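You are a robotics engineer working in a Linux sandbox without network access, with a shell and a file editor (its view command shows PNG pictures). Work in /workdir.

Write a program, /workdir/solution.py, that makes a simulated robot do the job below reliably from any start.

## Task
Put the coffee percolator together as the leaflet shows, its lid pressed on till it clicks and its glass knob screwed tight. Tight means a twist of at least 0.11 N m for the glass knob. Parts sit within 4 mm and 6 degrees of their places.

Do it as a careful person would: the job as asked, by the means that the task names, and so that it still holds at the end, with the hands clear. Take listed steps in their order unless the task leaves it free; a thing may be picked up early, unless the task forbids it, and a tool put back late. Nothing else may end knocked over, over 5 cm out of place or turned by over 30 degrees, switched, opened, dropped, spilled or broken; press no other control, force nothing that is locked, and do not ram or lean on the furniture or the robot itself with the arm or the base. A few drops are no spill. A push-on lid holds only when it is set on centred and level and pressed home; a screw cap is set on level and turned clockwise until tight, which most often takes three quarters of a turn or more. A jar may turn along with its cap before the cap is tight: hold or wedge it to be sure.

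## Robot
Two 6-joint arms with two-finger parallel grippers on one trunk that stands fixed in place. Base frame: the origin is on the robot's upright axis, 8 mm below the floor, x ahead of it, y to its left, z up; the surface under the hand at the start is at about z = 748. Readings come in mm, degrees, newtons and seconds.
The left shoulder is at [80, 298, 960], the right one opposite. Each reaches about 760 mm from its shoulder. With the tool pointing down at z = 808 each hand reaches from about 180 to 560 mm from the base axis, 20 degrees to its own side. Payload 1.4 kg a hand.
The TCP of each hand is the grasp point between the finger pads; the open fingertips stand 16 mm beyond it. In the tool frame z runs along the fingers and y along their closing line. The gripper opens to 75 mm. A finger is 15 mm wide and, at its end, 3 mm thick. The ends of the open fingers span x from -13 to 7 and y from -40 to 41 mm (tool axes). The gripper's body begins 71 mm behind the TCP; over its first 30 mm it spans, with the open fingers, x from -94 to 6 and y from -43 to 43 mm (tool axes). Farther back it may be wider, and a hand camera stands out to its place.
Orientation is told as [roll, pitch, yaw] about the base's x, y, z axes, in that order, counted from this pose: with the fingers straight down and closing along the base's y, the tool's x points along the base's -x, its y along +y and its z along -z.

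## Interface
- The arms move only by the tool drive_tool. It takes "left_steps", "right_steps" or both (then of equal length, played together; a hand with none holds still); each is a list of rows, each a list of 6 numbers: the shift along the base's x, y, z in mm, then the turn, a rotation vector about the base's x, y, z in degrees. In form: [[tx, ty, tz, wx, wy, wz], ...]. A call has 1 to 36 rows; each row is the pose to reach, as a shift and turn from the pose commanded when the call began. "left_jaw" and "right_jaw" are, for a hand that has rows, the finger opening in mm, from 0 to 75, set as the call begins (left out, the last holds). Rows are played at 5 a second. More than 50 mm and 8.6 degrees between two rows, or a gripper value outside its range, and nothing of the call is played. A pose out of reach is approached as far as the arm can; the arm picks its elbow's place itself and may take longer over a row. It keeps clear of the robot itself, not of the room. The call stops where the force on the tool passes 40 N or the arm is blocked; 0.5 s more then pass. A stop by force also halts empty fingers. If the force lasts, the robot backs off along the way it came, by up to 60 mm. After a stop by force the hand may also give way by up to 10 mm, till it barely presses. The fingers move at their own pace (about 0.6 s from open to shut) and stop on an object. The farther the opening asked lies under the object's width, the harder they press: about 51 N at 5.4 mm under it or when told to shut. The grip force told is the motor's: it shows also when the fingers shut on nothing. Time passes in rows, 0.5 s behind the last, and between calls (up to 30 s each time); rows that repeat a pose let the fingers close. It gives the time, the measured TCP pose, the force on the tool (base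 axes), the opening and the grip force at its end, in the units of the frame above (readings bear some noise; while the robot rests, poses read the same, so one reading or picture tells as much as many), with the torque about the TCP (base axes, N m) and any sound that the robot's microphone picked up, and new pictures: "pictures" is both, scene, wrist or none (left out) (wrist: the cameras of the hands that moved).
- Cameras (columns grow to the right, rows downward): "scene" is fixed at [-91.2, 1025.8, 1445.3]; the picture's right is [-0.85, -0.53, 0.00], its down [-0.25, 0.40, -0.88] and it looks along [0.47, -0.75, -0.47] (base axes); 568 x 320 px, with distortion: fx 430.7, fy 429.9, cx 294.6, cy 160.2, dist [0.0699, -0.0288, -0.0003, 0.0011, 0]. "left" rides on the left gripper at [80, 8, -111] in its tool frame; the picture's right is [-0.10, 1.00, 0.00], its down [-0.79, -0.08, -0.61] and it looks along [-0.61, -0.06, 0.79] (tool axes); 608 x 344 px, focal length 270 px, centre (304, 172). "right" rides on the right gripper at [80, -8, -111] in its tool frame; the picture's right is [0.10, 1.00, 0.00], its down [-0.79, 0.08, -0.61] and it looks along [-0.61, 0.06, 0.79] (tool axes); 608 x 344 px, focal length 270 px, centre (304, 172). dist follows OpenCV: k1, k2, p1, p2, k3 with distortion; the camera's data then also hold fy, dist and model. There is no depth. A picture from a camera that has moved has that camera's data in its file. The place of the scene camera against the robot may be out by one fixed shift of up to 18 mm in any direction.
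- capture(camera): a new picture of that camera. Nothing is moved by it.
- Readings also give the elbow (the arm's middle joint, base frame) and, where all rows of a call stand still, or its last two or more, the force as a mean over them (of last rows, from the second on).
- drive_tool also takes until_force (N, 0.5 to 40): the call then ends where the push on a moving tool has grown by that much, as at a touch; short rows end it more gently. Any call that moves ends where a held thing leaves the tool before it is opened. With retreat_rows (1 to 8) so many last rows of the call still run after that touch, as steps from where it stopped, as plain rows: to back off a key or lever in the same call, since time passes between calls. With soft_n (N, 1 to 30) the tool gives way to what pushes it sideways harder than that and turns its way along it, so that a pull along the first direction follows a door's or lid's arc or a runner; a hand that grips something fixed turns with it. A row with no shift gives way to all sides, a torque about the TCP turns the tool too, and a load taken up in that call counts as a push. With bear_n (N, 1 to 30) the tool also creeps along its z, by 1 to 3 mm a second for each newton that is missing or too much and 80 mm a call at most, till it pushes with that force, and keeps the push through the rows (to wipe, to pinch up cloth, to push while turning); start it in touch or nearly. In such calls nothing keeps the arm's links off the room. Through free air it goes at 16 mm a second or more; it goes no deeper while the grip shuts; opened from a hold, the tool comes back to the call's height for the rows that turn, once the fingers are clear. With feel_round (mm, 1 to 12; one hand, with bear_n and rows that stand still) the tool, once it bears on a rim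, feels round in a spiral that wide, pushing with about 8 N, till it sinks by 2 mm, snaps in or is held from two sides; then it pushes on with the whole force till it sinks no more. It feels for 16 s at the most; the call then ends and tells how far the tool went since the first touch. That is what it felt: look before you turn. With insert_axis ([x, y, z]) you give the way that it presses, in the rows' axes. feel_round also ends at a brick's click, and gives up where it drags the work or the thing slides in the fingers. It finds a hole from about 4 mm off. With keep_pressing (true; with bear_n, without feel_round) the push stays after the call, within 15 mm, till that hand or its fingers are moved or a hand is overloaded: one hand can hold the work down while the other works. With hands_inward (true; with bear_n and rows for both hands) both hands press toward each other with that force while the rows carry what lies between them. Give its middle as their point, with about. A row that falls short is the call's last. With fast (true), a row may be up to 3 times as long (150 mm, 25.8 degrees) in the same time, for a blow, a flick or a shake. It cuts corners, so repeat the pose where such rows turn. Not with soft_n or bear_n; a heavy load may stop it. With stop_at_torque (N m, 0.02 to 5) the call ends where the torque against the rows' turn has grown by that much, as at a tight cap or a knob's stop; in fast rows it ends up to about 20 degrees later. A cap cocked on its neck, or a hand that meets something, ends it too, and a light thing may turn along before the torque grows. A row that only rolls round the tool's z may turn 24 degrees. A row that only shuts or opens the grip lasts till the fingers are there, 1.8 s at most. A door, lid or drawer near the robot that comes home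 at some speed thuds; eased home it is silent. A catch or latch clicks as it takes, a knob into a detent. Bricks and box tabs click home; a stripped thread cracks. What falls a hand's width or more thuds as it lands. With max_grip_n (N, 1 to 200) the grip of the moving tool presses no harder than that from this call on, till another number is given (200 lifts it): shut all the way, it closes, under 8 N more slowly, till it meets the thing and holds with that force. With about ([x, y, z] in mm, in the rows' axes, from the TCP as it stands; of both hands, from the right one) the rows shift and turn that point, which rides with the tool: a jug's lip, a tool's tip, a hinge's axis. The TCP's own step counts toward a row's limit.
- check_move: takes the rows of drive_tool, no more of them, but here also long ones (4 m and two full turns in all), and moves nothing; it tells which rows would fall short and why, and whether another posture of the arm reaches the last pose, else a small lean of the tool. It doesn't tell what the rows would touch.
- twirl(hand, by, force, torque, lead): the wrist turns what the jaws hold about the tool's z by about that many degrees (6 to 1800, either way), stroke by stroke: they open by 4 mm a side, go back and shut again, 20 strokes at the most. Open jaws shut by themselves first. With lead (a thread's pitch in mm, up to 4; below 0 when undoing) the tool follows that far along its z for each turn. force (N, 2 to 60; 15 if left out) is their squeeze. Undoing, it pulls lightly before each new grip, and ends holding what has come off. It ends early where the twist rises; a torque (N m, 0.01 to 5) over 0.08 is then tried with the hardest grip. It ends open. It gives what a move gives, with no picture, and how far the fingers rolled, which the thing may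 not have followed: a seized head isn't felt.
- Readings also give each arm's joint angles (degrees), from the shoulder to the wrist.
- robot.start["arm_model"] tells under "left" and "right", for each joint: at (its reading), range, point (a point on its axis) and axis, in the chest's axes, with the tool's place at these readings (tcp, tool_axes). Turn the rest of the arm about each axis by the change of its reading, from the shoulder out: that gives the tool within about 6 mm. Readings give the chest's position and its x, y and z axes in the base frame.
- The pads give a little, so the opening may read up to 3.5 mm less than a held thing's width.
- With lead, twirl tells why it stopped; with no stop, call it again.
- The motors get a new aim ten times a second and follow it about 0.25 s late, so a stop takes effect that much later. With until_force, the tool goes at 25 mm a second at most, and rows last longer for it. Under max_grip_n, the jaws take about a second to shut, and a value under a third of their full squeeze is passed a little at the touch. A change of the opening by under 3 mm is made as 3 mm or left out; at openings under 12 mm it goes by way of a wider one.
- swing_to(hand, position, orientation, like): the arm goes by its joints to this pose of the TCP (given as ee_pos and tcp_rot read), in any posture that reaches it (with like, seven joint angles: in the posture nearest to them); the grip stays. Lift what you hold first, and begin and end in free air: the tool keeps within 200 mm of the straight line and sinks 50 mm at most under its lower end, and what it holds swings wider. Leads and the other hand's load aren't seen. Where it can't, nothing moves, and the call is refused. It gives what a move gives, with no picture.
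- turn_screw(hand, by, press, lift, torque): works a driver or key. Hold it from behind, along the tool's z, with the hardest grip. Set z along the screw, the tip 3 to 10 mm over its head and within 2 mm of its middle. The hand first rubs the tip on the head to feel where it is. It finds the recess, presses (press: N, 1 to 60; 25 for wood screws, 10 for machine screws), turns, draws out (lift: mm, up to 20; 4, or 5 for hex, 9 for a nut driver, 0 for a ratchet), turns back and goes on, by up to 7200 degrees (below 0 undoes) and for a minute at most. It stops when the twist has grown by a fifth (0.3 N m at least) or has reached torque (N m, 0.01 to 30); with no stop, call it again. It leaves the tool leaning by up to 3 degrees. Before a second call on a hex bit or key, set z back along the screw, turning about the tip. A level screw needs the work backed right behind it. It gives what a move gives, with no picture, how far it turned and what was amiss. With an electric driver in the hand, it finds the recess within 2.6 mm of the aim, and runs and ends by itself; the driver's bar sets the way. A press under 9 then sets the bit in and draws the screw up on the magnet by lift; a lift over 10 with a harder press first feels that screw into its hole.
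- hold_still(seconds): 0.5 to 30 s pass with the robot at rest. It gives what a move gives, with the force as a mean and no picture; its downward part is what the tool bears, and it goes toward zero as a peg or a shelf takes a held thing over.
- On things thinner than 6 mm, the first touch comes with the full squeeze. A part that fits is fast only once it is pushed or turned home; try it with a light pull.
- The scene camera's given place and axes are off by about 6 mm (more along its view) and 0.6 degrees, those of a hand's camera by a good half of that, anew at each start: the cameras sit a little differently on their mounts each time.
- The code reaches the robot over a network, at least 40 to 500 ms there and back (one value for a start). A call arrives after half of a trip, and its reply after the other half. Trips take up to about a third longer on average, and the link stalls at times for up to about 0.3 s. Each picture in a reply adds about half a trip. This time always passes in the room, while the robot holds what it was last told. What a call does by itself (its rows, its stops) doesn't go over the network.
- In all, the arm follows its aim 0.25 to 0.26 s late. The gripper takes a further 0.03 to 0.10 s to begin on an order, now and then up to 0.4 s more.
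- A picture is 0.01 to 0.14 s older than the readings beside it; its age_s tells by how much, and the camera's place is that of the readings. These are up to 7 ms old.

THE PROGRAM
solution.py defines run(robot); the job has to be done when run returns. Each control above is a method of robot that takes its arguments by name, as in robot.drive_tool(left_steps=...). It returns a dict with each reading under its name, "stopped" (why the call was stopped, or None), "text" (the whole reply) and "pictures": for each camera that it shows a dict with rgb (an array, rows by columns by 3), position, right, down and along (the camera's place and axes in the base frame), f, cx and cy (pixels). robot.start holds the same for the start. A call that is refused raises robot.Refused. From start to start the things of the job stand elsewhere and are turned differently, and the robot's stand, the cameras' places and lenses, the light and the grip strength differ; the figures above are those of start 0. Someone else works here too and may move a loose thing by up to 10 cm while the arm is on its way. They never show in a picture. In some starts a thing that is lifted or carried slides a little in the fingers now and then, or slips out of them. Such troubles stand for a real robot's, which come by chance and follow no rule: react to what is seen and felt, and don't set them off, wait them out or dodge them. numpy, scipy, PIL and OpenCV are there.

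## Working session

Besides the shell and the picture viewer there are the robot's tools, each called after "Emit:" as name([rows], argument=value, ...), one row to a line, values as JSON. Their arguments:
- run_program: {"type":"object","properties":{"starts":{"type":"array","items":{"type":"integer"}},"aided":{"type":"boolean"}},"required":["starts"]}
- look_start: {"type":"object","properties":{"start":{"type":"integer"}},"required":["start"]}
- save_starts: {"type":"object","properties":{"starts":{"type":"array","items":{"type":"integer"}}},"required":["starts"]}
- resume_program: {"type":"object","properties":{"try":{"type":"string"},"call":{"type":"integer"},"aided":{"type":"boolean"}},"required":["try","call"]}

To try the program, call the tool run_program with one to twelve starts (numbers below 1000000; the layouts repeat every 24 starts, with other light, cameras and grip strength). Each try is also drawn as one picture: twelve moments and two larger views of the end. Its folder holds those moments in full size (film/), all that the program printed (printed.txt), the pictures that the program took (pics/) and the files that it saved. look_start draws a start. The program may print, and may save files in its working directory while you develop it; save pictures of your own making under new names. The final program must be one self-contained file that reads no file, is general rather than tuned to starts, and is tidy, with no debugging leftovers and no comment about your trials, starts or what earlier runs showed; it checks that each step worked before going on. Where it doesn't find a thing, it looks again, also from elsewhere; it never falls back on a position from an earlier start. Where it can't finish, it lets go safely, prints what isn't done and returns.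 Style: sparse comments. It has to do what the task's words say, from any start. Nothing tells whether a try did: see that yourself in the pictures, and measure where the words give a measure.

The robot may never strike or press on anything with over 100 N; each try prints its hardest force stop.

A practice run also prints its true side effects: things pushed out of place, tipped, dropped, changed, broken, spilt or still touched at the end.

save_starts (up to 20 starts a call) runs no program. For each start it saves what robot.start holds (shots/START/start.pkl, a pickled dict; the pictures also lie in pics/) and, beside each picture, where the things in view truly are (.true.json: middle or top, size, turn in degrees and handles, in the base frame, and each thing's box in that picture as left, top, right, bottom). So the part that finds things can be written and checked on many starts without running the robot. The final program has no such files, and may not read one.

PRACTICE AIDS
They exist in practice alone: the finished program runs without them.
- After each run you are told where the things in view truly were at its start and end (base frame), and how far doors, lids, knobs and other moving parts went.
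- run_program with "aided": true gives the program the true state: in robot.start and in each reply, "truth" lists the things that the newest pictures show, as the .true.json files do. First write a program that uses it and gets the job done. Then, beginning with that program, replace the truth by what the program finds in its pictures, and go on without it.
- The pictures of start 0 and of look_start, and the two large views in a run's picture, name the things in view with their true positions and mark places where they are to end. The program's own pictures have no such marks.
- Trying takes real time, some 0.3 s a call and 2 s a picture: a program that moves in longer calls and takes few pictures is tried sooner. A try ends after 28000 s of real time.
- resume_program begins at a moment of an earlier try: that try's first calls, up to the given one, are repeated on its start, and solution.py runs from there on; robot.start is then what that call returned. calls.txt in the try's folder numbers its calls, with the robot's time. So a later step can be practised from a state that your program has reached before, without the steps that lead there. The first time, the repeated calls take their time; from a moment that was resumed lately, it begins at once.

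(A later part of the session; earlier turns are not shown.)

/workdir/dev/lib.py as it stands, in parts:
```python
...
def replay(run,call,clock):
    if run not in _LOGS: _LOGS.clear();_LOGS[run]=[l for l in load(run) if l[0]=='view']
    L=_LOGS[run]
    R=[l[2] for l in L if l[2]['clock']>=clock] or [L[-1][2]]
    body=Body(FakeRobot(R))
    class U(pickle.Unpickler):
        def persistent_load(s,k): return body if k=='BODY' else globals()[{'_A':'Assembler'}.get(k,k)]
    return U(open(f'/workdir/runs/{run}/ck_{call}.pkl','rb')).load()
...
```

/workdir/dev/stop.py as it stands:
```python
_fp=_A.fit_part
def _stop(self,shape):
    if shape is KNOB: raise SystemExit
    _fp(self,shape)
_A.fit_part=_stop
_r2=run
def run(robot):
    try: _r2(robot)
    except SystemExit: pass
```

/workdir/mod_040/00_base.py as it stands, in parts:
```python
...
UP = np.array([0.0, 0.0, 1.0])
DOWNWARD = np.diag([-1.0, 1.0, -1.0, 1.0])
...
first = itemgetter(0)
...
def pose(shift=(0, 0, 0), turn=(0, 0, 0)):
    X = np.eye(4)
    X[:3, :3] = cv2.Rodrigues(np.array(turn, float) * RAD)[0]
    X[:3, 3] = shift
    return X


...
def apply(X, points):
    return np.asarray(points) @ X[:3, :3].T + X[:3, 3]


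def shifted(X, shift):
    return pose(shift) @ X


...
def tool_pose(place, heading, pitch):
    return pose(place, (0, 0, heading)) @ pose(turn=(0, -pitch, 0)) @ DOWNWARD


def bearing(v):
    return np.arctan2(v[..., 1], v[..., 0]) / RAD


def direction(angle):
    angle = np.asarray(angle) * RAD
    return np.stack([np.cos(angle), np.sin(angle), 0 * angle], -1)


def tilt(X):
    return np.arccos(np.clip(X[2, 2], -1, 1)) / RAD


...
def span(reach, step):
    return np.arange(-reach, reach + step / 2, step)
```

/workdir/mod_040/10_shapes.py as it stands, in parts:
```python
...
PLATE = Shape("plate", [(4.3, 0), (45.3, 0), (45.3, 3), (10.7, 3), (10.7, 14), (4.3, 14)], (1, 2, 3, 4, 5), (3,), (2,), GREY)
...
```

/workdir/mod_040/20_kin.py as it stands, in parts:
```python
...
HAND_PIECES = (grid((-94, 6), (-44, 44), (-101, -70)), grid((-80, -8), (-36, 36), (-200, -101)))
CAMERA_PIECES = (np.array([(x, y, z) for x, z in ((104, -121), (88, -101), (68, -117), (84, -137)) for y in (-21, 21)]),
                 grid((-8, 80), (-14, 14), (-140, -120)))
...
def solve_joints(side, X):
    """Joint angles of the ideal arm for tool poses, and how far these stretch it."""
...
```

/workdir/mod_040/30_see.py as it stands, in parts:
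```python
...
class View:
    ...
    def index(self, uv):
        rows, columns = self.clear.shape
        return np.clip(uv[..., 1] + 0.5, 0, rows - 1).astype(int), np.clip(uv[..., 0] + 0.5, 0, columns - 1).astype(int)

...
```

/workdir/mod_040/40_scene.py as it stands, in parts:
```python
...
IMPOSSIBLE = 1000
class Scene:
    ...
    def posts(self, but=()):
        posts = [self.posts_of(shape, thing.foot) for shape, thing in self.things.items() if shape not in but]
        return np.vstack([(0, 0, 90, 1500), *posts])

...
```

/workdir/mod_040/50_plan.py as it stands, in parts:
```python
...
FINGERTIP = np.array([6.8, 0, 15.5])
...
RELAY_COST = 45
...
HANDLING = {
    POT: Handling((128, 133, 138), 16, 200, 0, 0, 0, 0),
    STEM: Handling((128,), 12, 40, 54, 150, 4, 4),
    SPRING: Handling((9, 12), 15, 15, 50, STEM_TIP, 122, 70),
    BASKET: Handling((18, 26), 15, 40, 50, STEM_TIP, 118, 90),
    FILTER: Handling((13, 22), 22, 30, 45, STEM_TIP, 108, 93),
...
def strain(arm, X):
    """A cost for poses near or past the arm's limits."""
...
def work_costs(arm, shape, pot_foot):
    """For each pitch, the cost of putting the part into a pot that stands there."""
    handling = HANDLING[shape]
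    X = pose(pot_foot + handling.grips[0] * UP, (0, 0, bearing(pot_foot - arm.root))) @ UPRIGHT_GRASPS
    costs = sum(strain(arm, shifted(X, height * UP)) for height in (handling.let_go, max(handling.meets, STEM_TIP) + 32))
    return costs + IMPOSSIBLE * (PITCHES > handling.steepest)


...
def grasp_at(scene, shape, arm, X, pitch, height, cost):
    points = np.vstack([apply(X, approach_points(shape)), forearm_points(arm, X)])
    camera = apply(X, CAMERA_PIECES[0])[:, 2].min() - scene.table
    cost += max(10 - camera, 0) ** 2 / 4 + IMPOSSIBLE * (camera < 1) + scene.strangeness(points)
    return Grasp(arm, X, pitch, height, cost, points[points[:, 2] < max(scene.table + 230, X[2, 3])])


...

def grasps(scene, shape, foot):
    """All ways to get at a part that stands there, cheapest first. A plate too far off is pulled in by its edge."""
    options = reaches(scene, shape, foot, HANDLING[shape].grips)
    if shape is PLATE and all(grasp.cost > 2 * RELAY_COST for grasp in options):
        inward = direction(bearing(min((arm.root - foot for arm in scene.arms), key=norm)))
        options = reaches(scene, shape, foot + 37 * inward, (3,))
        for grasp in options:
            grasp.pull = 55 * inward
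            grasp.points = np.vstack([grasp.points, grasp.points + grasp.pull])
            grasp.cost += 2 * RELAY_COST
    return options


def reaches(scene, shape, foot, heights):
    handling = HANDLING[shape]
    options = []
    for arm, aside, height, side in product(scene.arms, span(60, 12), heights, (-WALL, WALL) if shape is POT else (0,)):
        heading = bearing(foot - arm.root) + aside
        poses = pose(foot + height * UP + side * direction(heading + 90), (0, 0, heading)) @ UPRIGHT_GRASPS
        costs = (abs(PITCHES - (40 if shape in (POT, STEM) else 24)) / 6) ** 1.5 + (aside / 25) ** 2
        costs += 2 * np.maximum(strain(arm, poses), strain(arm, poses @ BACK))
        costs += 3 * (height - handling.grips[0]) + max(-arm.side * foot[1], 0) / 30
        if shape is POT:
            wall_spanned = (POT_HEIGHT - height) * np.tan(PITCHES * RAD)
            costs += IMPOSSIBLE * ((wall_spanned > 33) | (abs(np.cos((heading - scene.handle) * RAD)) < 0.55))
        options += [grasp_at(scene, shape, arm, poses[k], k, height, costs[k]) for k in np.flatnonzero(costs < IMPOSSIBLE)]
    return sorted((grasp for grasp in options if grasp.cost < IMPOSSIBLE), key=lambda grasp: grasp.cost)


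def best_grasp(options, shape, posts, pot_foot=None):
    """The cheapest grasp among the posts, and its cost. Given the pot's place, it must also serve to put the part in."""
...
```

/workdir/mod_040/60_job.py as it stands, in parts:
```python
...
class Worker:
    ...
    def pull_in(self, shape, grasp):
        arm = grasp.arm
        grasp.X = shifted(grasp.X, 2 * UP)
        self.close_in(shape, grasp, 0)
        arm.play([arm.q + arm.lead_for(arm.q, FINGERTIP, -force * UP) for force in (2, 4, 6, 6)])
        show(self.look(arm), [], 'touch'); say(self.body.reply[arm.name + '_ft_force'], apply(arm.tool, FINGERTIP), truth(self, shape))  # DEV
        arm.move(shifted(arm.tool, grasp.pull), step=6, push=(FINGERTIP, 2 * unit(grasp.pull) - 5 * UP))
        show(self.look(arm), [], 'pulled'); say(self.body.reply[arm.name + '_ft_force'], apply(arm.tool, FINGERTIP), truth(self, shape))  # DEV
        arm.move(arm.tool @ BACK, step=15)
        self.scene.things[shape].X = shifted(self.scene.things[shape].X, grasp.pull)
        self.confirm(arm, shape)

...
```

View /workdir/pics/m.png

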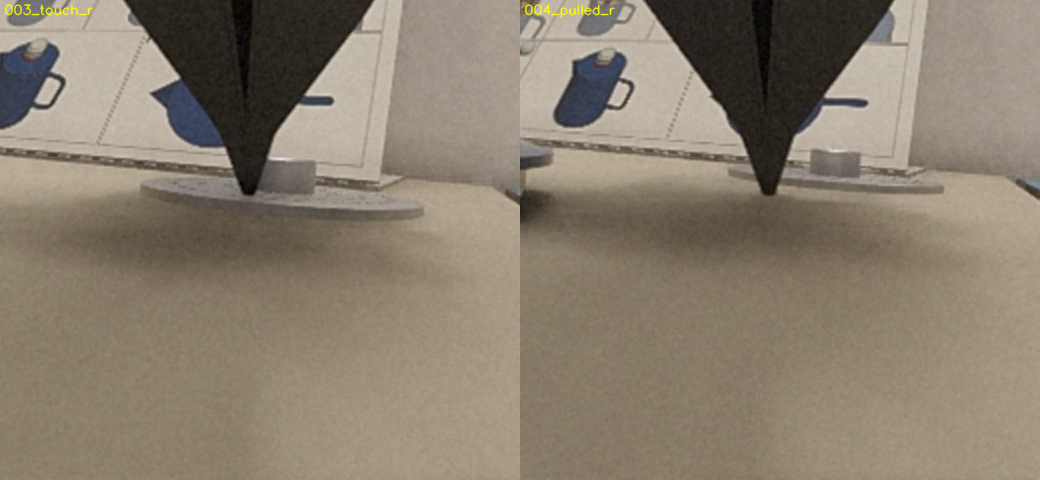

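```bash
cd /workdir && python3 - <<'E'
from dev.ed import sub
s=open('mod/50_plan.py').read()
a=s.index('def grasps(');b=s.index('    handling = HANDLING[shape]',a)
s=s[:a]+'''def hooks(scene, foot):
    """Rolled on its side the hand reaches farther, and a corner of the shut fingers can pull the plate by its hole."""
    options = []
    for arm, aside, roll, pitch in product(scene.arms, span(24, 12), (-80, -60, 60, 80), range(44, 72, 2)):
        heading = bearing(foot - arm.root)
        X = tool_pose((0, 0, 0), heading + aside, pitch) @ pose(turn=roll * UP)
        X = shifted(X, foot + (PLATE.height + 2) * UP + 3 * direction(heading) - apply(X, FINGERTIP))
        options.append(grasp_at(scene, PLATE, arm, X, 0, 0, 2 * strain(arm, X) + 2 * pitch + abs(aside) / 3))
        options[-1].pull = -55 * direction(heading)
        options[-1].points = np.vstack([options[-1].points, options[-1].points + options[-1].pull])
    return sorted(options, key=lambda grasp: grasp.cost)


def grasps(scene, shape, foot):
    """All ways to get at a part that stands there, cheapest first."""
'''+s[b:]
open('mod/50_plan.py','w').write(s)
sub('50','span(60, 12), heights,','span(60, 12), handling.grips,')
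sub('50','''    return sorted((grasp for grasp in options if grasp.cost < IMPOSSIBLE), key''','''    if shape is PLATE and all(grasp.cost > 2 * RELAY_COST for grasp in options):
        options = hooks(scene, foot)
    return sorted((grasp for grasp in options if grasp.cost < IMPOSSIBLE), key''')
sub('50','''options[-1].pull])
    return sorted(options, key=lambda grasp: grasp.cost)''','''options[-1].pull])
    return options''')
sub('50','''    camera = apply(X, CAMERA_PIECES[0])[:, 2].min() - scene.table
    cost += max(10 - camera, 0) ** 2 / 4 + IMPOSSIBLE * (camera < 1)''','''    ground = apply(X, np.vstack([CAMERA_PIECES[0], HAND_PIECES[0]]))[:, 2].min() - scene.table
    cost += max(10 - ground, 0) ** 2 / 4 + IMPOSSIBLE * (ground < 1)''')
sub('50','grasp_at(scene, PLATE, arm, X, 0, 0,','grasp_at(scene, PLATE, arm, X, -1, 0,')
sub('60','''        grasp.X = shifted(grasp.X, 2 * UP)
''','')
E
cat > dev/a.py <<'E'
from dev.lib import *
c=[c for c in cks('035_start16') if c[0]==226][0];job=replay('035_start16',226,c[2]);sc=job.scene
f=sc.things[PLATE].foot
for d in (-15,0,15,30):
    o=grasps(sc,PLATE,f+(d,0,0));cost,g=best_grasp(o,PLATE,sc.posts([PLATE]))
    print(d,len(o),o and o[0].cost,cost,g and (g.arm.name,tilt(g.X@DOWNWARD),solve_joints(g.arm.side,g.X)))
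E
python3 -m dev.a; sed -i 's/shape is KNOB/shape is LID/' dev/stop.py; sh build.sh dev/stop.py; echo /workdir/runs/035_start16/ck_226.pkl > resume.txt
```

```text
-15 132 115.05181674371796 122.62371664691626 ('right', np.float64(50.0), (array([ 13.73,  82.9 , -56.15, -76.32,  -7.59, -86.42]), np.float64(508.3348895823656)))
0 84 134.59156384244918 150.09910644766202 ('right', np.float64(54.0), (array([  9.53,  87.44, -62.37, -78.65,   8.17,  85.99]), np.float64(512.4631565064084)))
15 38 158.36144296372132 164.6763313670985 ('right', np.float64(62.0), (array([  9.6 ,  89.16, -59.02, -91.75,   9.18,  84.93]), np.float64(510.4251964438089)))
30 0 [] 1000 None
```

```bash
cd /workdir && ls && cat build.sh && wc -l mod/*.py && cat resume.txt
```

```text
L
__pycache__
a.txt
b.txt
bias.pkl
build.sh
cal1.py
cal2.py
cal3.py
cal4.py
cal5.py
dev
fing.py
geo.py
kin.py
mod
mod_029
mod_031
mod_039
mod_040
mont.py
mount.pkl
pics
plot.py
res.pkl
resume.txt
runs
shots
show.py
solution.py
springs.pkl
src
start0
t.py
tab.py
cd /workdir; cat mod/*.py dev/head.py $1 > solution.py; python3 -m py_compile solution.py
  115 mod/00_base.py
  137 mod/10_shapes.py
  128 mod/20_kin.py
  157 mod/25_arm.py
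  361 mod/30_see.py
  146 mod/40_scene.py
  302 mod/50_plan.py
  314 mod/60_job.py
  353 mod/70_assemble.py
 2013 total
/workdir/runs/035_start16/ck_226.pkl
```

Emit:
resume_program(try="035_start16", call=226, aided=true)

```text
start 16: the program ran to its end; ended at 581 s after 81 calls; force stops 0; side effects: none; picture: runs/043_start16/film.png
truly, at the start (base frame, mm): percolator pot middle [674.0, 57.0, 825.0], turned 176.0 degrees; pump stem middle [667.0, 280.0, 828.0], turned -109.0 degrees; stem spring middle [439.0, 132.0, 760.0], turned 143.0 degrees; coffee basket middle [552.0, 206.0, 770.0], turned -180.0 degrees; mesh filter middle [423.0, 226.0, 766.0], turned -37.0 degrees; spreader plate middle [784.0, -154.0, 757.0], turned 110.0 degrees; seal ring middle [467.0, -105.0, 754.0], turned -29.0 degrees; percolator lid middle [594.0, -112.0, 769.0], turned -84.0 degrees; glass knob middle [488.0, 71.0, 765.0], turned -18.0 degrees; rubber grommet middle [552.0, -448.0, 756.0], turned -84.0 degrees; rubber grommet middle [557.0, -500.0, 756.0], turned -84.0 degrees; burner thumb nut middle [563.0, -557.0, 756.0], turned -84.0 degrees; cover thumb nut middle [433.0, 463.0, 756.0], turned -84.0 degrees; large burner cap middle [635.0, -428.0, 754.0], turned -84.0 degrees
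truly, at the end (base frame, mm): percolator pot middle [482.0, -19.0, 825.0], turned 180.0 degrees; pump stem middle [493.0, -19.0, 832.0], turned -139.0 degrees; coffee basket middle [493.0, -18.0, 859.0], turned 155.0 degrees; spreader plate middle [493.0, -19.0, 886.0], turned 122.0 degrees; seal ring middle [467.0, -105.0, 754.0], turned -29.0 degrees; percolator lid middle [569.0, -158.0, 769.0], turned -100.0 degrees; glass knob middle [488.0, 71.0, 765.0], turned -18.0 degrees; cover thumb nut middle [433.0, 463.0, 756.0], turned -84.0 degrees; panel cover middle [613.0, 426.0, 781.0], turned 6.0 degrees
```

```bash
cd /workdir && cat mod/00_base.py mod/10_shapes.py mod/20_kin.py mod/25_arm.py
```

```text
"""Assembles the coffee percolator with two arms, guided by the hand cameras.

Lengths are in mm, angles in degrees, poses are 4x4 matrices in the base frame.
"""
from contextlib import suppress
from dataclasses import dataclass, field, replace
from functools import cached_property, lru_cache
from itertools import product
from operator import itemgetter

import cv2
import numpy as np
from scipy.spatial import cKDTree
from scipy.spatial.transform import Rotation

RAD = np.pi / 180
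UP = np.array([0.0, 0.0, 1.0])
DOWNWARD = np.diag([-1.0, 1.0, -1.0, 1.0])
norm = np.linalg.norm
first = itemgetter(0)


class Setback(Exception):
    """A step did not work out."""


class Fallen(Setback):
    """A part turned out to lie on its side."""


# ---------------------------------------------------------------- geometry

def unit(v):
    return v / (norm(v, axis=-1, keepdims=True) + 1e-12)


def pose(shift=(0, 0, 0), turn=(0, 0, 0)):
    X = np.eye(4)
    X[:3, :3] = cv2.Rodrigues(np.array(turn, float) * RAD)[0]
    X[:3, 3] = shift
    return X


def motion(step):
    return pose(step[:3], step[3:])


def twist(X):
    return np.r_[X[:3, 3], Rotation.from_matrix(X[:3, :3]).as_rotvec(degrees=True)]


def inv(X):
    return np.linalg.inv(X)


def apply(X, points):
    return np.asarray(points) @ X[:3, :3].T + X[:3, 3]


def shifted(X, shift):
    return pose(shift) @ X


def skew(v):
    return np.array([[0, -v[2], v[1]], [v[2], 0, -v[0]], [-v[1], v[0], 0]])


def carry(source, target):
    """Maps a small motion given in one frame to the same motion in another."""
    X = inv(target) @ source
    M = np.zeros((6, 6))
    M[:3, :3] = M[3:, 3:] = X[:3, :3]
    M[:3, 3:] = skew(X[:3, 3]) @ X[:3, :3] * RAD
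    return M


def tool_pose(place, heading, pitch):
    return pose(place, (0, 0, heading)) @ pose(turn=(0, -pitch, 0)) @ DOWNWARD


def bearing(v):
    return np.arctan2(v[..., 1], v[..., 0]) / RAD


def direction(angle):
    angle = np.asarray(angle) * RAD
    return np.stack([np.cos(angle), np.sin(angle), 0 * angle], -1)


def tilt(X):
    return np.arccos(np.clip(X[2, 2], -1, 1)) / RAD


def distance(A, B):
    return max(norm(B[:3, 3] - A[:3, 3]), 5 * norm(twist(B @ inv(A))[3:]))


def deviation(A, B, point):
    return np.r_[apply(A, point) - apply(B, point), twist(A @ inv(B))[3:]]


def between(A, B, share):
    X = pose(turn=twist(B @ inv(A))[3:] * share) @ A
    X[:3, 3] = A[:3, 3] + (B[:3, 3] - A[:3, 3]) * share
    return X


def grid(*axes):
    return np.stack(np.meshgrid(*axes, indexing="ij"), -1).reshape(-1, len(axes)).astype(float)


def span(reach, step):
    return np.arange(-reach, reach + step / 2, step)


# ---------------------------------------------------------------- the parts

BLUE, GOLD, RED, GREY, WIRE, TABLE = range(8, 14)
POT_HEIGHT = 150.0


@dataclass(eq=False)
class Shape:
    """A solid of revolution. Rims, walls, faces and brows (rims seen only in outline) index its (r, z) profile."""
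    name: str
    profile: np.ndarray
    rims: tuple
    walls: tuple
    faces: tuple
    colour: int
    brows: tuple = ()
    rough: float = 0.05

    def __post_init__(self):
        self.profile = np.array(self.profile, float)
        self.radius, self.height = self.profile.max(0)

    def hides(self, points, eye):
        length = norm(eye - points, axis=1, keepdims=True)
        ray = (eye - points) / length
        r, z = self.profile.T
        dr, dz = (np.roll(self.profile, -1, 0) - self.profile).T
        dz = np.where(abs(dz) < 1e-3, 1e-3, dz)
        r0, r1 = r + dr / dz * (points[:, 2:] - z), dr / dz * ray[:, 2:]
        a = (ray[:, :2] ** 2).sum(1, keepdims=True) - r1 * r1
        b = (points[:, :2] * ray[:, :2]).sum(1, keepdims=True) - r0 * r1
        c = (points[:, :2] ** 2).sum(1, keepdims=True) - r0 * r0
        disc = b * b - a * c
        hidden = np.zeros(len(points), bool)
        for sign in (-1, 1):
            t = (-b + sign * np.sqrt(np.maximum(disc, 0))) / (a + 1e-12)
            s = (points[:, 2:] + t * ray[:, 2:] - z) / dz
            hidden |= ((disc > 0) & (t > 0.5) & (t < length) & (s >= 0) & (s <= 1)).any(1)
        return hidden

    def edges(self, eye, step):
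        """Points and tangents of the edges that are seen from the eye."""
        points, tangents = [], []
        for i in self.rims + self.brows:
            r, z = self.profile[i]
            n = int(np.clip(2 * np.pi * r / step, 8, 160))
            angle = bearing(eye) + (np.arange(n) + 0.5) * 360 / n
            if i in self.brows:
                facing = [dz * (direction(angle) @ eye - r) > dr * (eye[2] - z) for dr, dz in np.diff(self.profile[i - 1:i + 2], axis=0)]
                angle = angle[facing[0] != facing[1]]
            points.append(r * direction(angle) + z * UP)
            tangents.append(direction(angle + 90))
        away = norm(eye[:2]) + 1e-6
        for i in self.walls:
            (r, z), (dr, dz) = self.profile[i], self.profile[i + 1] - self.profile[i]
            cosine = (r + dr / dz * (eye[2] - z)) / away
            if abs(cosine) < 1:
                n = int(np.clip(np.hypot(dr, dz) * away / norm(eye) / step, 1, 40))
                s = (np.arange(n)[:, None] + 0.5) / n
                for sign in (-1, 1):
                    out = direction(bearing(eye) + sign * np.arccos(cosine) / RAD)
                    points.append((r + s * dr) * out + (z + s * dz) * UP)
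                    tangents.append(np.tile(unit(dr * out + dz * UP), (n, 1)))
        points, tangents = np.vstack(points), np.vstack(tangents)
        seen = ~self.hides(points, eye)
        return points[seen], tangents[seen]

    @cached_property
    def skin(self):
        spots = [self.profile[i] * (1 - s) + self.profile[i + 1] * s for i in self.faces for s in (0.3, 0.7)]
        return np.vstack([r * direction(np.arange(0, 360, 30) + 15 * k) + z * UP for k, (r, z) in enumerate(spots)])

    @cached_property
    def hull(self):
        return np.vstack([r * direction(np.arange(0, 360, 20)) + z * UP for r, z in self.profile])

    @lru_cache(maxsize=4000)
    def pattern(self, away, above):
        """Edges, coloured spots and surrounding table as seen from a camera at (away, 0, above)."""
        eye = np.array([away, 0.0, above])
        around = (self.radius + 8) * direction(np.arange(0, 360, 24))
        step = np.clip(self.radius / 5, 2, 10)
        return *self.edges(eye, step), self.skin[~self.hides(self.skin, eye)], around[~self.hides(around, eye)]


POT = Shape("pot", [(0, 0), (55, 0), (55, 146.7), (56, 146.7), (56, 150), (52.4, 150), (52.4, 90), (52.4, 3), (0, 3)],
            (1, 3, 4, 5), (1,), (1, 5), BLUE)
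STEM = Shape("stem", [(0, 0), (34, 1), (22, 8), (3.9, 12), (3.9, 63), (7.2, 63), (7.2, 66), (3.9, 66), (3.9, 154.5),
                      (2, 157), (0, 157)], (1, 5, 6, 9), (3, 7, 8), (1, 2), GREY)
SPRING = Shape("spring", [(5.1, 1.3), (6.6, 1.3), (6.6, 18.7), (5.1, 18.7)], (1, 2), (1,), (1, 2), WIRE, rough=0.2)
BASKET = Shape("basket", [(4.5, 0), (44.5, 0), (44.5, 40), (43.1, 40), (43.1, 2), (7.3, 2), (7.3, 39.5), (4.5, 39.5)],
               (1, 2, 3, 6, 7), (1, 5), (3, 4), GREY)
FILTER = Shape("filter", [(8, 0), (38, 0), (38, 30.3), (39.5, 30.3), (39.5, 33), (36.5, 33), (36.5, 2), (10.8, 2),
                          (10.8, 33), (8, 33)], (1, 3, 4, 5, 7, 8), (1, 7), (1, 5, 6), GOLD)
PLATE = Shape("plate", [(4.3, 0), (45.3, 0), (45.3, 3), (10.7, 3), (10.7, 14), (4.3, 14)], (1, 2, 3, 4, 5), (3,), (2,), GREY)
LID = Shape("lid", [(51.5, 0), (51.5, 8), (56.3, 8), (56.3, 10.2), (22, 20.5), (13, 20.5), (13, 36), (11, 38), (8.7, 38.2), (8.7, 18)],
            (0, 3, 7, 8), (5,), (3,), BLUE)
CLOSED_POT = Shape("pot", [*POT.profile[:5], *(LID.profile[2:] + (0, 142)), (0, 160)], (1, 3, 6, 10, 11), (1, 8), (1, 6), BLUE)
RING = Shape("seal ring", [(14.1, 0), (20.3, 0), (20.3, 8), (14.1, 8)], (0, 1, 2, 3), (1,), (1, 2), RED)
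KNOB = Shape("knob", [(0, 0), (20.4, 0.6), (20.5, 13.3), (19.6, 14), (19.4, 22.5), (16.5, 27.5), (9, 30.5), (0, 31)],
             (1, 2), (1, 3, 4, 5), (3, 4, 5), GREY, (4, 5, 6))
PARTS = (STEM, SPRING, BASKET, FILTER, PLATE, LID, RING, KNOB)


@dataclass(eq=False)
class Thing:
    """A part at a pose, with the pose expected of it and how far it may lie from that."""
    shape: Shape
    X: np.ndarray
    slack: tuple = (60, 60, 0.2, 0.1, 0.1, 1)
    on_table: bool = True
    pivot: float = 0.0

    def __post_init__(self):
        self.expected = self.X.copy()

    @property
    def spread(self):
        return carry(pose(self.pivot * UP), np.eye(4)) * self.slack

    @property
    def foot(self):
        return self.X[:3, 3]

    @property
    def middle(self):
        return apply(self.X, self.shape.height / 2 * UP)

    @property
    def fallen(self):
        return tilt(self.X) > 45

    @property
    def top(self):
        return apply(self.X, self.shape.height * UP)


# ---------------------------------------------------------------- the arms' build

JOINT_POINTS = np.array([(60, 0, 919.1), (80, 0, 960), (80, 0, 1224), (325, 0, 1284), (325, 0, 1210), (325, 0, 1210)])
JOINT_AXES = np.array([(0, 0, 1), (0, 1, 0), (0, 1, 0), (0, 1, 0), (-1, 0, 0), (0, 0, -1)], float)
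LINKS = [pose(step) for step in np.diff(np.vstack([JOINT_POINTS, (281, 0, 1043.7)]), axis=0)]
UPPER_ARM, FOREARM, FULL_STRETCH = 264.0, np.hypot(245, 60), 511.0
TRUNK_FRONT, TRUNK_TOP = 195.0, 1000.0
JOINT_LOW = np.array([-120, -60, -60, -140, -80, -112])
JOINT_HIGH = np.array([120, 112, 70, -5, 80, 112])
OVERRUN = 2.8

# A finger in the tool frame, y counted from its pad.
FINGER_EDGE = np.array([(6, 20.64, -45), (6, 14.4, -30), (6, 10.19, -20), (6, 6.18, -10), (6, 4.5, 0), (6, 1.83, 15),
                        (6, 0.67, 16), (6, -0.78, 16), (-5, -0.66, 16), (-13, -0.81, 7), (-27, -0.4, -11),
                        (-42, 0.68, -28)]) - (-0.8, 0, 3.2)
FINGER_PIECES = (np.vstack([FINGER_EDGE[3:11], (-27, 4, -14)]),
                 np.array([(6.8, -0.7, -13), (6.8, 6.2, -13), (-27, -0.4, -14), (-27, 4, -14), (6.8, 28, -59),
                           (6.8, 0, -71), (6.8, 20, -71), (-55, 0, -43), (-55, 14, -58), (-55, 0, -71)]),
                 np.array([(-55, 0, -43), (-95, 0, -54), (-95, 6, -54), (-55, 14, -58), (-55, 14, -71), (-95, 0, -71),
                           (-55, 0, -71), (-95, 6, -71)]))
HAND_PIECES = (grid((-94, 6), (-44, 44), (-101, -70)), grid((-80, -8), (-36, 36), (-200, -101)))
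CAMERA_PIECES = (np.array([(x, y, z) for x, z in ((104, -121), (88, -101), (68, -117), (84, -137)) for y in (-21, 21)]),
                 grid((-8, 80), (-14, 14), (-140, -120)))


def hand_pieces(opening):
    return [(piece + (0, opening / 2, 0)) * (1, sign, 1) for piece in FINGER_PIECES for sign in (-1, 1)] + list(HAND_PIECES)


def chain(side, q, errors=None):
    """The frames of the six joints and of the tool, each with a small error of its own if given."""
    if errors is not None:
        q, errors = q + joint_shift(q, errors[:3]), np.r_[0, 0, 0, errors[3:]]
    X = pose(JOINT_POINTS[0] + (0, 300 * side, 0))
    frames = []
    for i in range(7):
        if errors is not None:
            X = X @ motion(errors[6 * i:6 * i + 6])
        frames.append(X)
        if i < 6:
            X = X @ pose(turn=JOINT_AXES[i] * q[i]) @ LINKS[i]
        if i == 5:
            X = X @ DOWNWARD
    return frames


def joint_shift(q, shift):
    """The turns by which the joints shift the tool. They are limited, so the shift fades as the arm stretches."""
    frames = np.array(chain(0, q))
    axes = np.einsum("nij,nj->ni", frames[:6, :3, :3], JOINT_AXES)
    J = np.c_[np.cross(axes, frames[6, :3, 3] - frames[:6, :3, 3]) * RAD, axes]
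    turn = np.linalg.solve(J @ J.T + 1e-6 * np.eye(6), J[:, :3] @ shift)
    return turn / max(abs(turn).max() / 10, 1)


def solve_joints(side, X):
    """Joint angles of the ideal arm for tool poses, and how far these stretch it."""
    wrist = X[..., :3, 3] - 44 * X[..., :3, 0] - 166.3 * X[..., :3, 2] - (60, 300 * side, 960)
    q1 = bearing(wrist)
    R = X[..., :3, :3] @ DOWNWARD[:3, :3]
    out, across = (np.einsum("...i,...ij->...j", direction(q1 + turn), R) for turn in (0, 90))
    lean = np.arctan2(out[..., 2], R[..., 2, 2])
    q5 = np.arcsin(np.clip(across[..., 2], -1, 1))
    q6 = -np.arctan2(across[..., 0], across[..., 1])
    r, z = norm(wrist[..., :2], axis=-1) - 20 + 74 * np.sin(lean), wrist[..., 2] + 74 * np.cos(lean)
    stretch = np.hypot(r, z)
    q2 = np.arctan2(r, z) - np.arccos(np.clip((stretch ** 2 + UPPER_ARM ** 2 - FOREARM ** 2) / (2 * stretch * UPPER_ARM), -1, 1))
    q3 = np.arccos(np.clip((stretch ** 2 - UPPER_ARM ** 2 - FOREARM ** 2) / (2 * UPPER_ARM * FOREARM), -1, 1)) - np.arctan2(245, 60)
    return np.stack([q1 * RAD, q2, q3, lean - q2 - q3, q5, q6], -1) / RAD, stretch


def link_error_weights():
    """Inverse covariance of the link errors. Most lies in the wrist, and leaves the TCP right at one posture."""
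    sigma = np.tile([0.6, 0.6, 0.6, 0.3, 0.2, 0.2], (7, 1))
    sigma[3, 4], sigma[4, 3], sigma[5, 5], sigma[6, 1], sigma[0, 4] = 2.5, 1.5, 2.0, 2.5, 0.4
    frames = chain(0, [0, 26, 4, -30, 0, 0])
    spread = np.eye(42)
    for i in (3, 4, 5):
        spread[:3, 6 * i + 3:6 * i + 6] = -carry(frames[i], pose(frames[6][:3, 3]))[:3, 3:]
    spread *= sigma.ravel()
    return inv(spread @ spread.T)


LINK_ERROR_WEIGHTS = link_error_weights()


def camera_pose(picture):
    X = pose(picture["position"])
    X[:3, :3] = Rotation.from_matrix(np.array([picture[k] for k in ("right", "down", "along")]).T).as_matrix()
    return X


class Limb:
    """What is known of one arm's true build."""

    def __init__(self, name, start):
        self.name = name
        self.side = 1 if name == "left" else -1
        self.root = np.array([60.0, 300.0 * self.side, 0.0])
        self.errors = np.zeros(42)
        self.mount = self.told_mount = inv(self.read_pose(start)) @ camera_pose(start["pictures"][name])
        self.table_tint = None

    def read_pose(self, reply):
        X = pose(reply[self.name + "_ee_pos"])
        X[:3, :3] = Rotation.from_euler("xyz", reply[self.name + "_tcp_rot"], degrees=True).as_matrix()
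        return X @ DOWNWARD

    def read_joints(self, reply):
        return solve_joints(self.side, self.read_pose(reply))[0]

    def tool_at(self, q):
        return chain(self.side, q, self.errors)[6]

    def joints_for(self, X):
        """The joint readings at which the tool truly is at X, or None."""
        ideal = X
        for _ in range(16):
            q, stretch = solve_joints(self.side, ideal)
            reached = self.tool_at(q)
            if distance(reached, X) < 0.05:
                break
            ideal = X @ inv(reached) @ chain(self.side, q)[6]
        if stretch > 170 and (q > JOINT_LOW - OVERRUN).all() and (q < JOINT_HIGH + OVERRUN).all():
            return q
        return None


# ---------------------------------------------------------------- moving

# How far an aim must lead each joint to overcome its friction, turning backward and forward.
FRICTION = np.array([(0.4, 1.8, 1.3, 1.15, 0.95, 0.8), (0.4, 1.45, 0.6, 1.2, 0.95, 0.7)])
STIFFNESS = np.array([80, 80, 80, 11, 10, 10]) * 1000 * RAD
TAP_FLOOR = np.array([(0.8, 2.6, 1.6, 2.0, 1.7, 1.3), (0.8, 2.1, 0.9, 1.8, 1.7, 1.3)])
TAP_SCATTER = np.array([0.1, 0.1, 0.25, 0.08, 0.06, 0.1])
TAP_GAIN = 0.5
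JOINTS = np.arange(6)


class Body:
    """The robot, with its newest readings."""

    def __init__(self, robot):
        self.robot, self.reply = robot, robot.start
        self.heard = ""

    def call(self, control, **arguments):
        try:
            reply = getattr(self.robot, control)(**arguments)
        except self.robot.Refused as refusal:
            raise Setback(f"a move was refused ({refusal})") from refusal
        self.reply = {**self.reply, **reply}
        self.heard += str(reply.get("heard", ""))
        called(control, reply)  # DEV
        return self.reply


class Arm(Limb):
    def __init__(self, name, body):
        super().__init__(name, body.reply)
        self.body = body
        self.aim, self.adrift = self.read_pose(body.reply), True
        self.friction, self.tap_floor = FRICTION.copy(), TAP_FLOOR.copy()

    @property
    def q(self):
        return self.read_joints(self.body.reply)

    @property
    def tool(self):
        return self.tool_at(self.q)

    @property
    def opening(self):
        return self.body.reply[self.name + "_opening"]

    @property
    def torque(self):
        return self.body.reply[self.name + "_wrist_torque"][2]

    def levers(self, q, point):
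        """The motion of a point that rides with the tool, for a degree of each joint."""
        tool = self.tool_at(q)
        return np.array([deviation(self.tool_at(q + turn), tool, point) for turn in np.eye(6) / 10]).T * 10

    def lead_for(self, q, point, wrench):
        """How far the aims must lead the joints for the tool to exert this force (N) and torque (N mm)."""
        levers = self.levers(q, point) / [[RAD], [RAD], [RAD], [1], [1], [1]]
        return levers[:len(wrench)].T @ wrench / STIFFNESS

    def loading(self, q):
        """The shoulder's friction grows as the arm reaches out."""
        frames = chain(0, np.r_[0, q[1:]])
        return np.where(JOINTS == 1, (frames[5][0, 3] + frames[6][0, 3] - 80) / 880, 1)

    def rest(self):
        """Makes the present pose the commanded one, if that is not known."""
        if self.adrift:
            reply = self.body.reply
            self.aim = self.read_pose(reply)
            with suppress(Setback):
                self.body.call("swing_to", hand=self.name, position=reply[self.name + "_ee_pos"],
                               orientation=reply[self.name + "_tcp_rot"], like=reply[self.name + "_joint angles"])
                self.adrift = False

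    def play(self, aims, jaw=None, **options):
        if jaw is not None:
            options[self.name + "_jaw"] = float(np.clip(jaw, 0, 75))
        for k in range(0, len(aims), 36):
            self.rest()
            poses = [chain(self.side, q.clip(JOINT_LOW - OVERRUN, JOINT_HIGH + OVERRUN))[6] for q in aims[k:k + 36]]
            rows = [[*(X[:3, 3] - self.aim[:3, 3]), *twist(X @ inv(self.aim))[3:]] for X in poses]
            unsure, self.adrift = self.adrift, True
            reply = self.body.call("drive_tool", fast=True, **{self.name + "_steps": rows}, **options)
            self.aim, self.adrift = poses[-1], unsure or bool(reply["stopped"]) or "approached as far" in reply["text"]
            if reply["stopped"]:
                raise Setback(reply["stopped"])

    def led(self, track):
        """Aims that make the joints run through the track in spite of their friction, and their last directions."""
        steps = np.diff(np.vstack([self.q, track]), axis=0)
        way = np.tanh(steps / (abs(steps).max(1, keepdims=True) + 1e-6) / 0.03)
        lead = way * np.where(way > 0, self.friction[1], self.friction[0]) * [self.loading(q) for q in track]
        return list(track + lead), way[-1] * (abs(steps[-3:].sum(0)) > 0.8)

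    def follow(self, track, jaw=None, push=None, free=True, **options):
        aims, way = self.led(track)
        aims += [aims[-1], aims[-1], track[-1]]
        if push is not None:
            aims = [q + self.lead_for(q, *push) for q in aims]
        self.play(aims, jaw, **options)
        if distance(self.tool, self.tool_at(track[-1])) > 40:
            self.adrift = True
            raise Setback("a pose was not reached")
        if free and push is None and not self.adrift:
            log('move', self.name, track, way, self.friction.copy(), self.q)  # DEV
            self.friction[(way > 0).astype(int), JOINTS] += 0.25 * ((track[-1] - self.q) * way).clip(-0.6, 0.6)

    def track(self, goals, step):
        """Joint readings along straight lines through the goals."""
        track, start = [], self.tool
        for goal in goals:
            turn = norm(twist(goal @ inv(start))[3:])
            count = int(max(norm(goal[:3, 3] - start[:3, 3]), 6 * turn) / step) + 1
            shares = np.r_[np.arange(1, count), count - 0.3, count] / count
            track += [self.joints_for(between(start, goal, share)) for share in shares]
            start = goal
        if track[-1] is None:
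            raise Setback("a pose is out of reach")
        return np.array([q for q in track if q is not None])

    def move(self, *goals, step=40, **options):
        self.follow(self.track(goals, step), **options)

    def nudge(self, goal, point, allowed, push=None):
        """Taps the fewest and finest joints until the point is where it would be with the tool at the goal."""
        allowed = np.array(allowed, float)
        self.tap_floor += 0.2 * (TAP_FLOOR - self.tap_floor)
        for _ in range(12):
            q, error = self.q, deviation(goal, self.tool, point) / allowed
            if abs(error).max() < 1:
                return True
            levers = self.levers(q, point) / allowed[:, None]
            plans = []
            for used in list(product((0, 1), repeat=6))[1:]:
                turn = np.linalg.solve((levers * used).T @ (levers * used) + 0.02 * np.eye(6), (levers * used).T @ error)
                left = abs(levers @ turn - error)
                scatter = norm(levers * used * (TAP_SCATTER + 0.2 * abs(turn)))
                plans.append((scatter + norm(left) ** 2 + 30 * max(left.max() - 0.75, 0), turn))
            turn = min(plans, key=first)[1]
            turn *= min(1, 1.8 / abs(turn).max())
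            way, floors = np.sign(turn), ((turn > 0).astype(int), JOINTS)
            base = q if push is None else q + self.lead_for(q, *push)
            self.play([base + way * self.tap_floor[floors] * self.loading(q) + turn / TAP_GAIN, base + turn])
            went = (self.q - q) * way
            log('tap', self.name, turn, self.tap_floor[floors].copy(), went, error * allowed)  # DEV
            self.tap_floor[floors] += abs(way) * np.where(went < 0.06, 0.25, (abs(turn) - went).clip(-0.3, 0.3))
            self.tap_floor = np.minimum(self.tap_floor, TAP_FLOOR + 1.3)
        return False

    def grip(self, opening, force=200):
        self.rest()
        self.play([solve_joints(self.side, self.aim)[0]] * 3, opening, max_grip_n=force)
```

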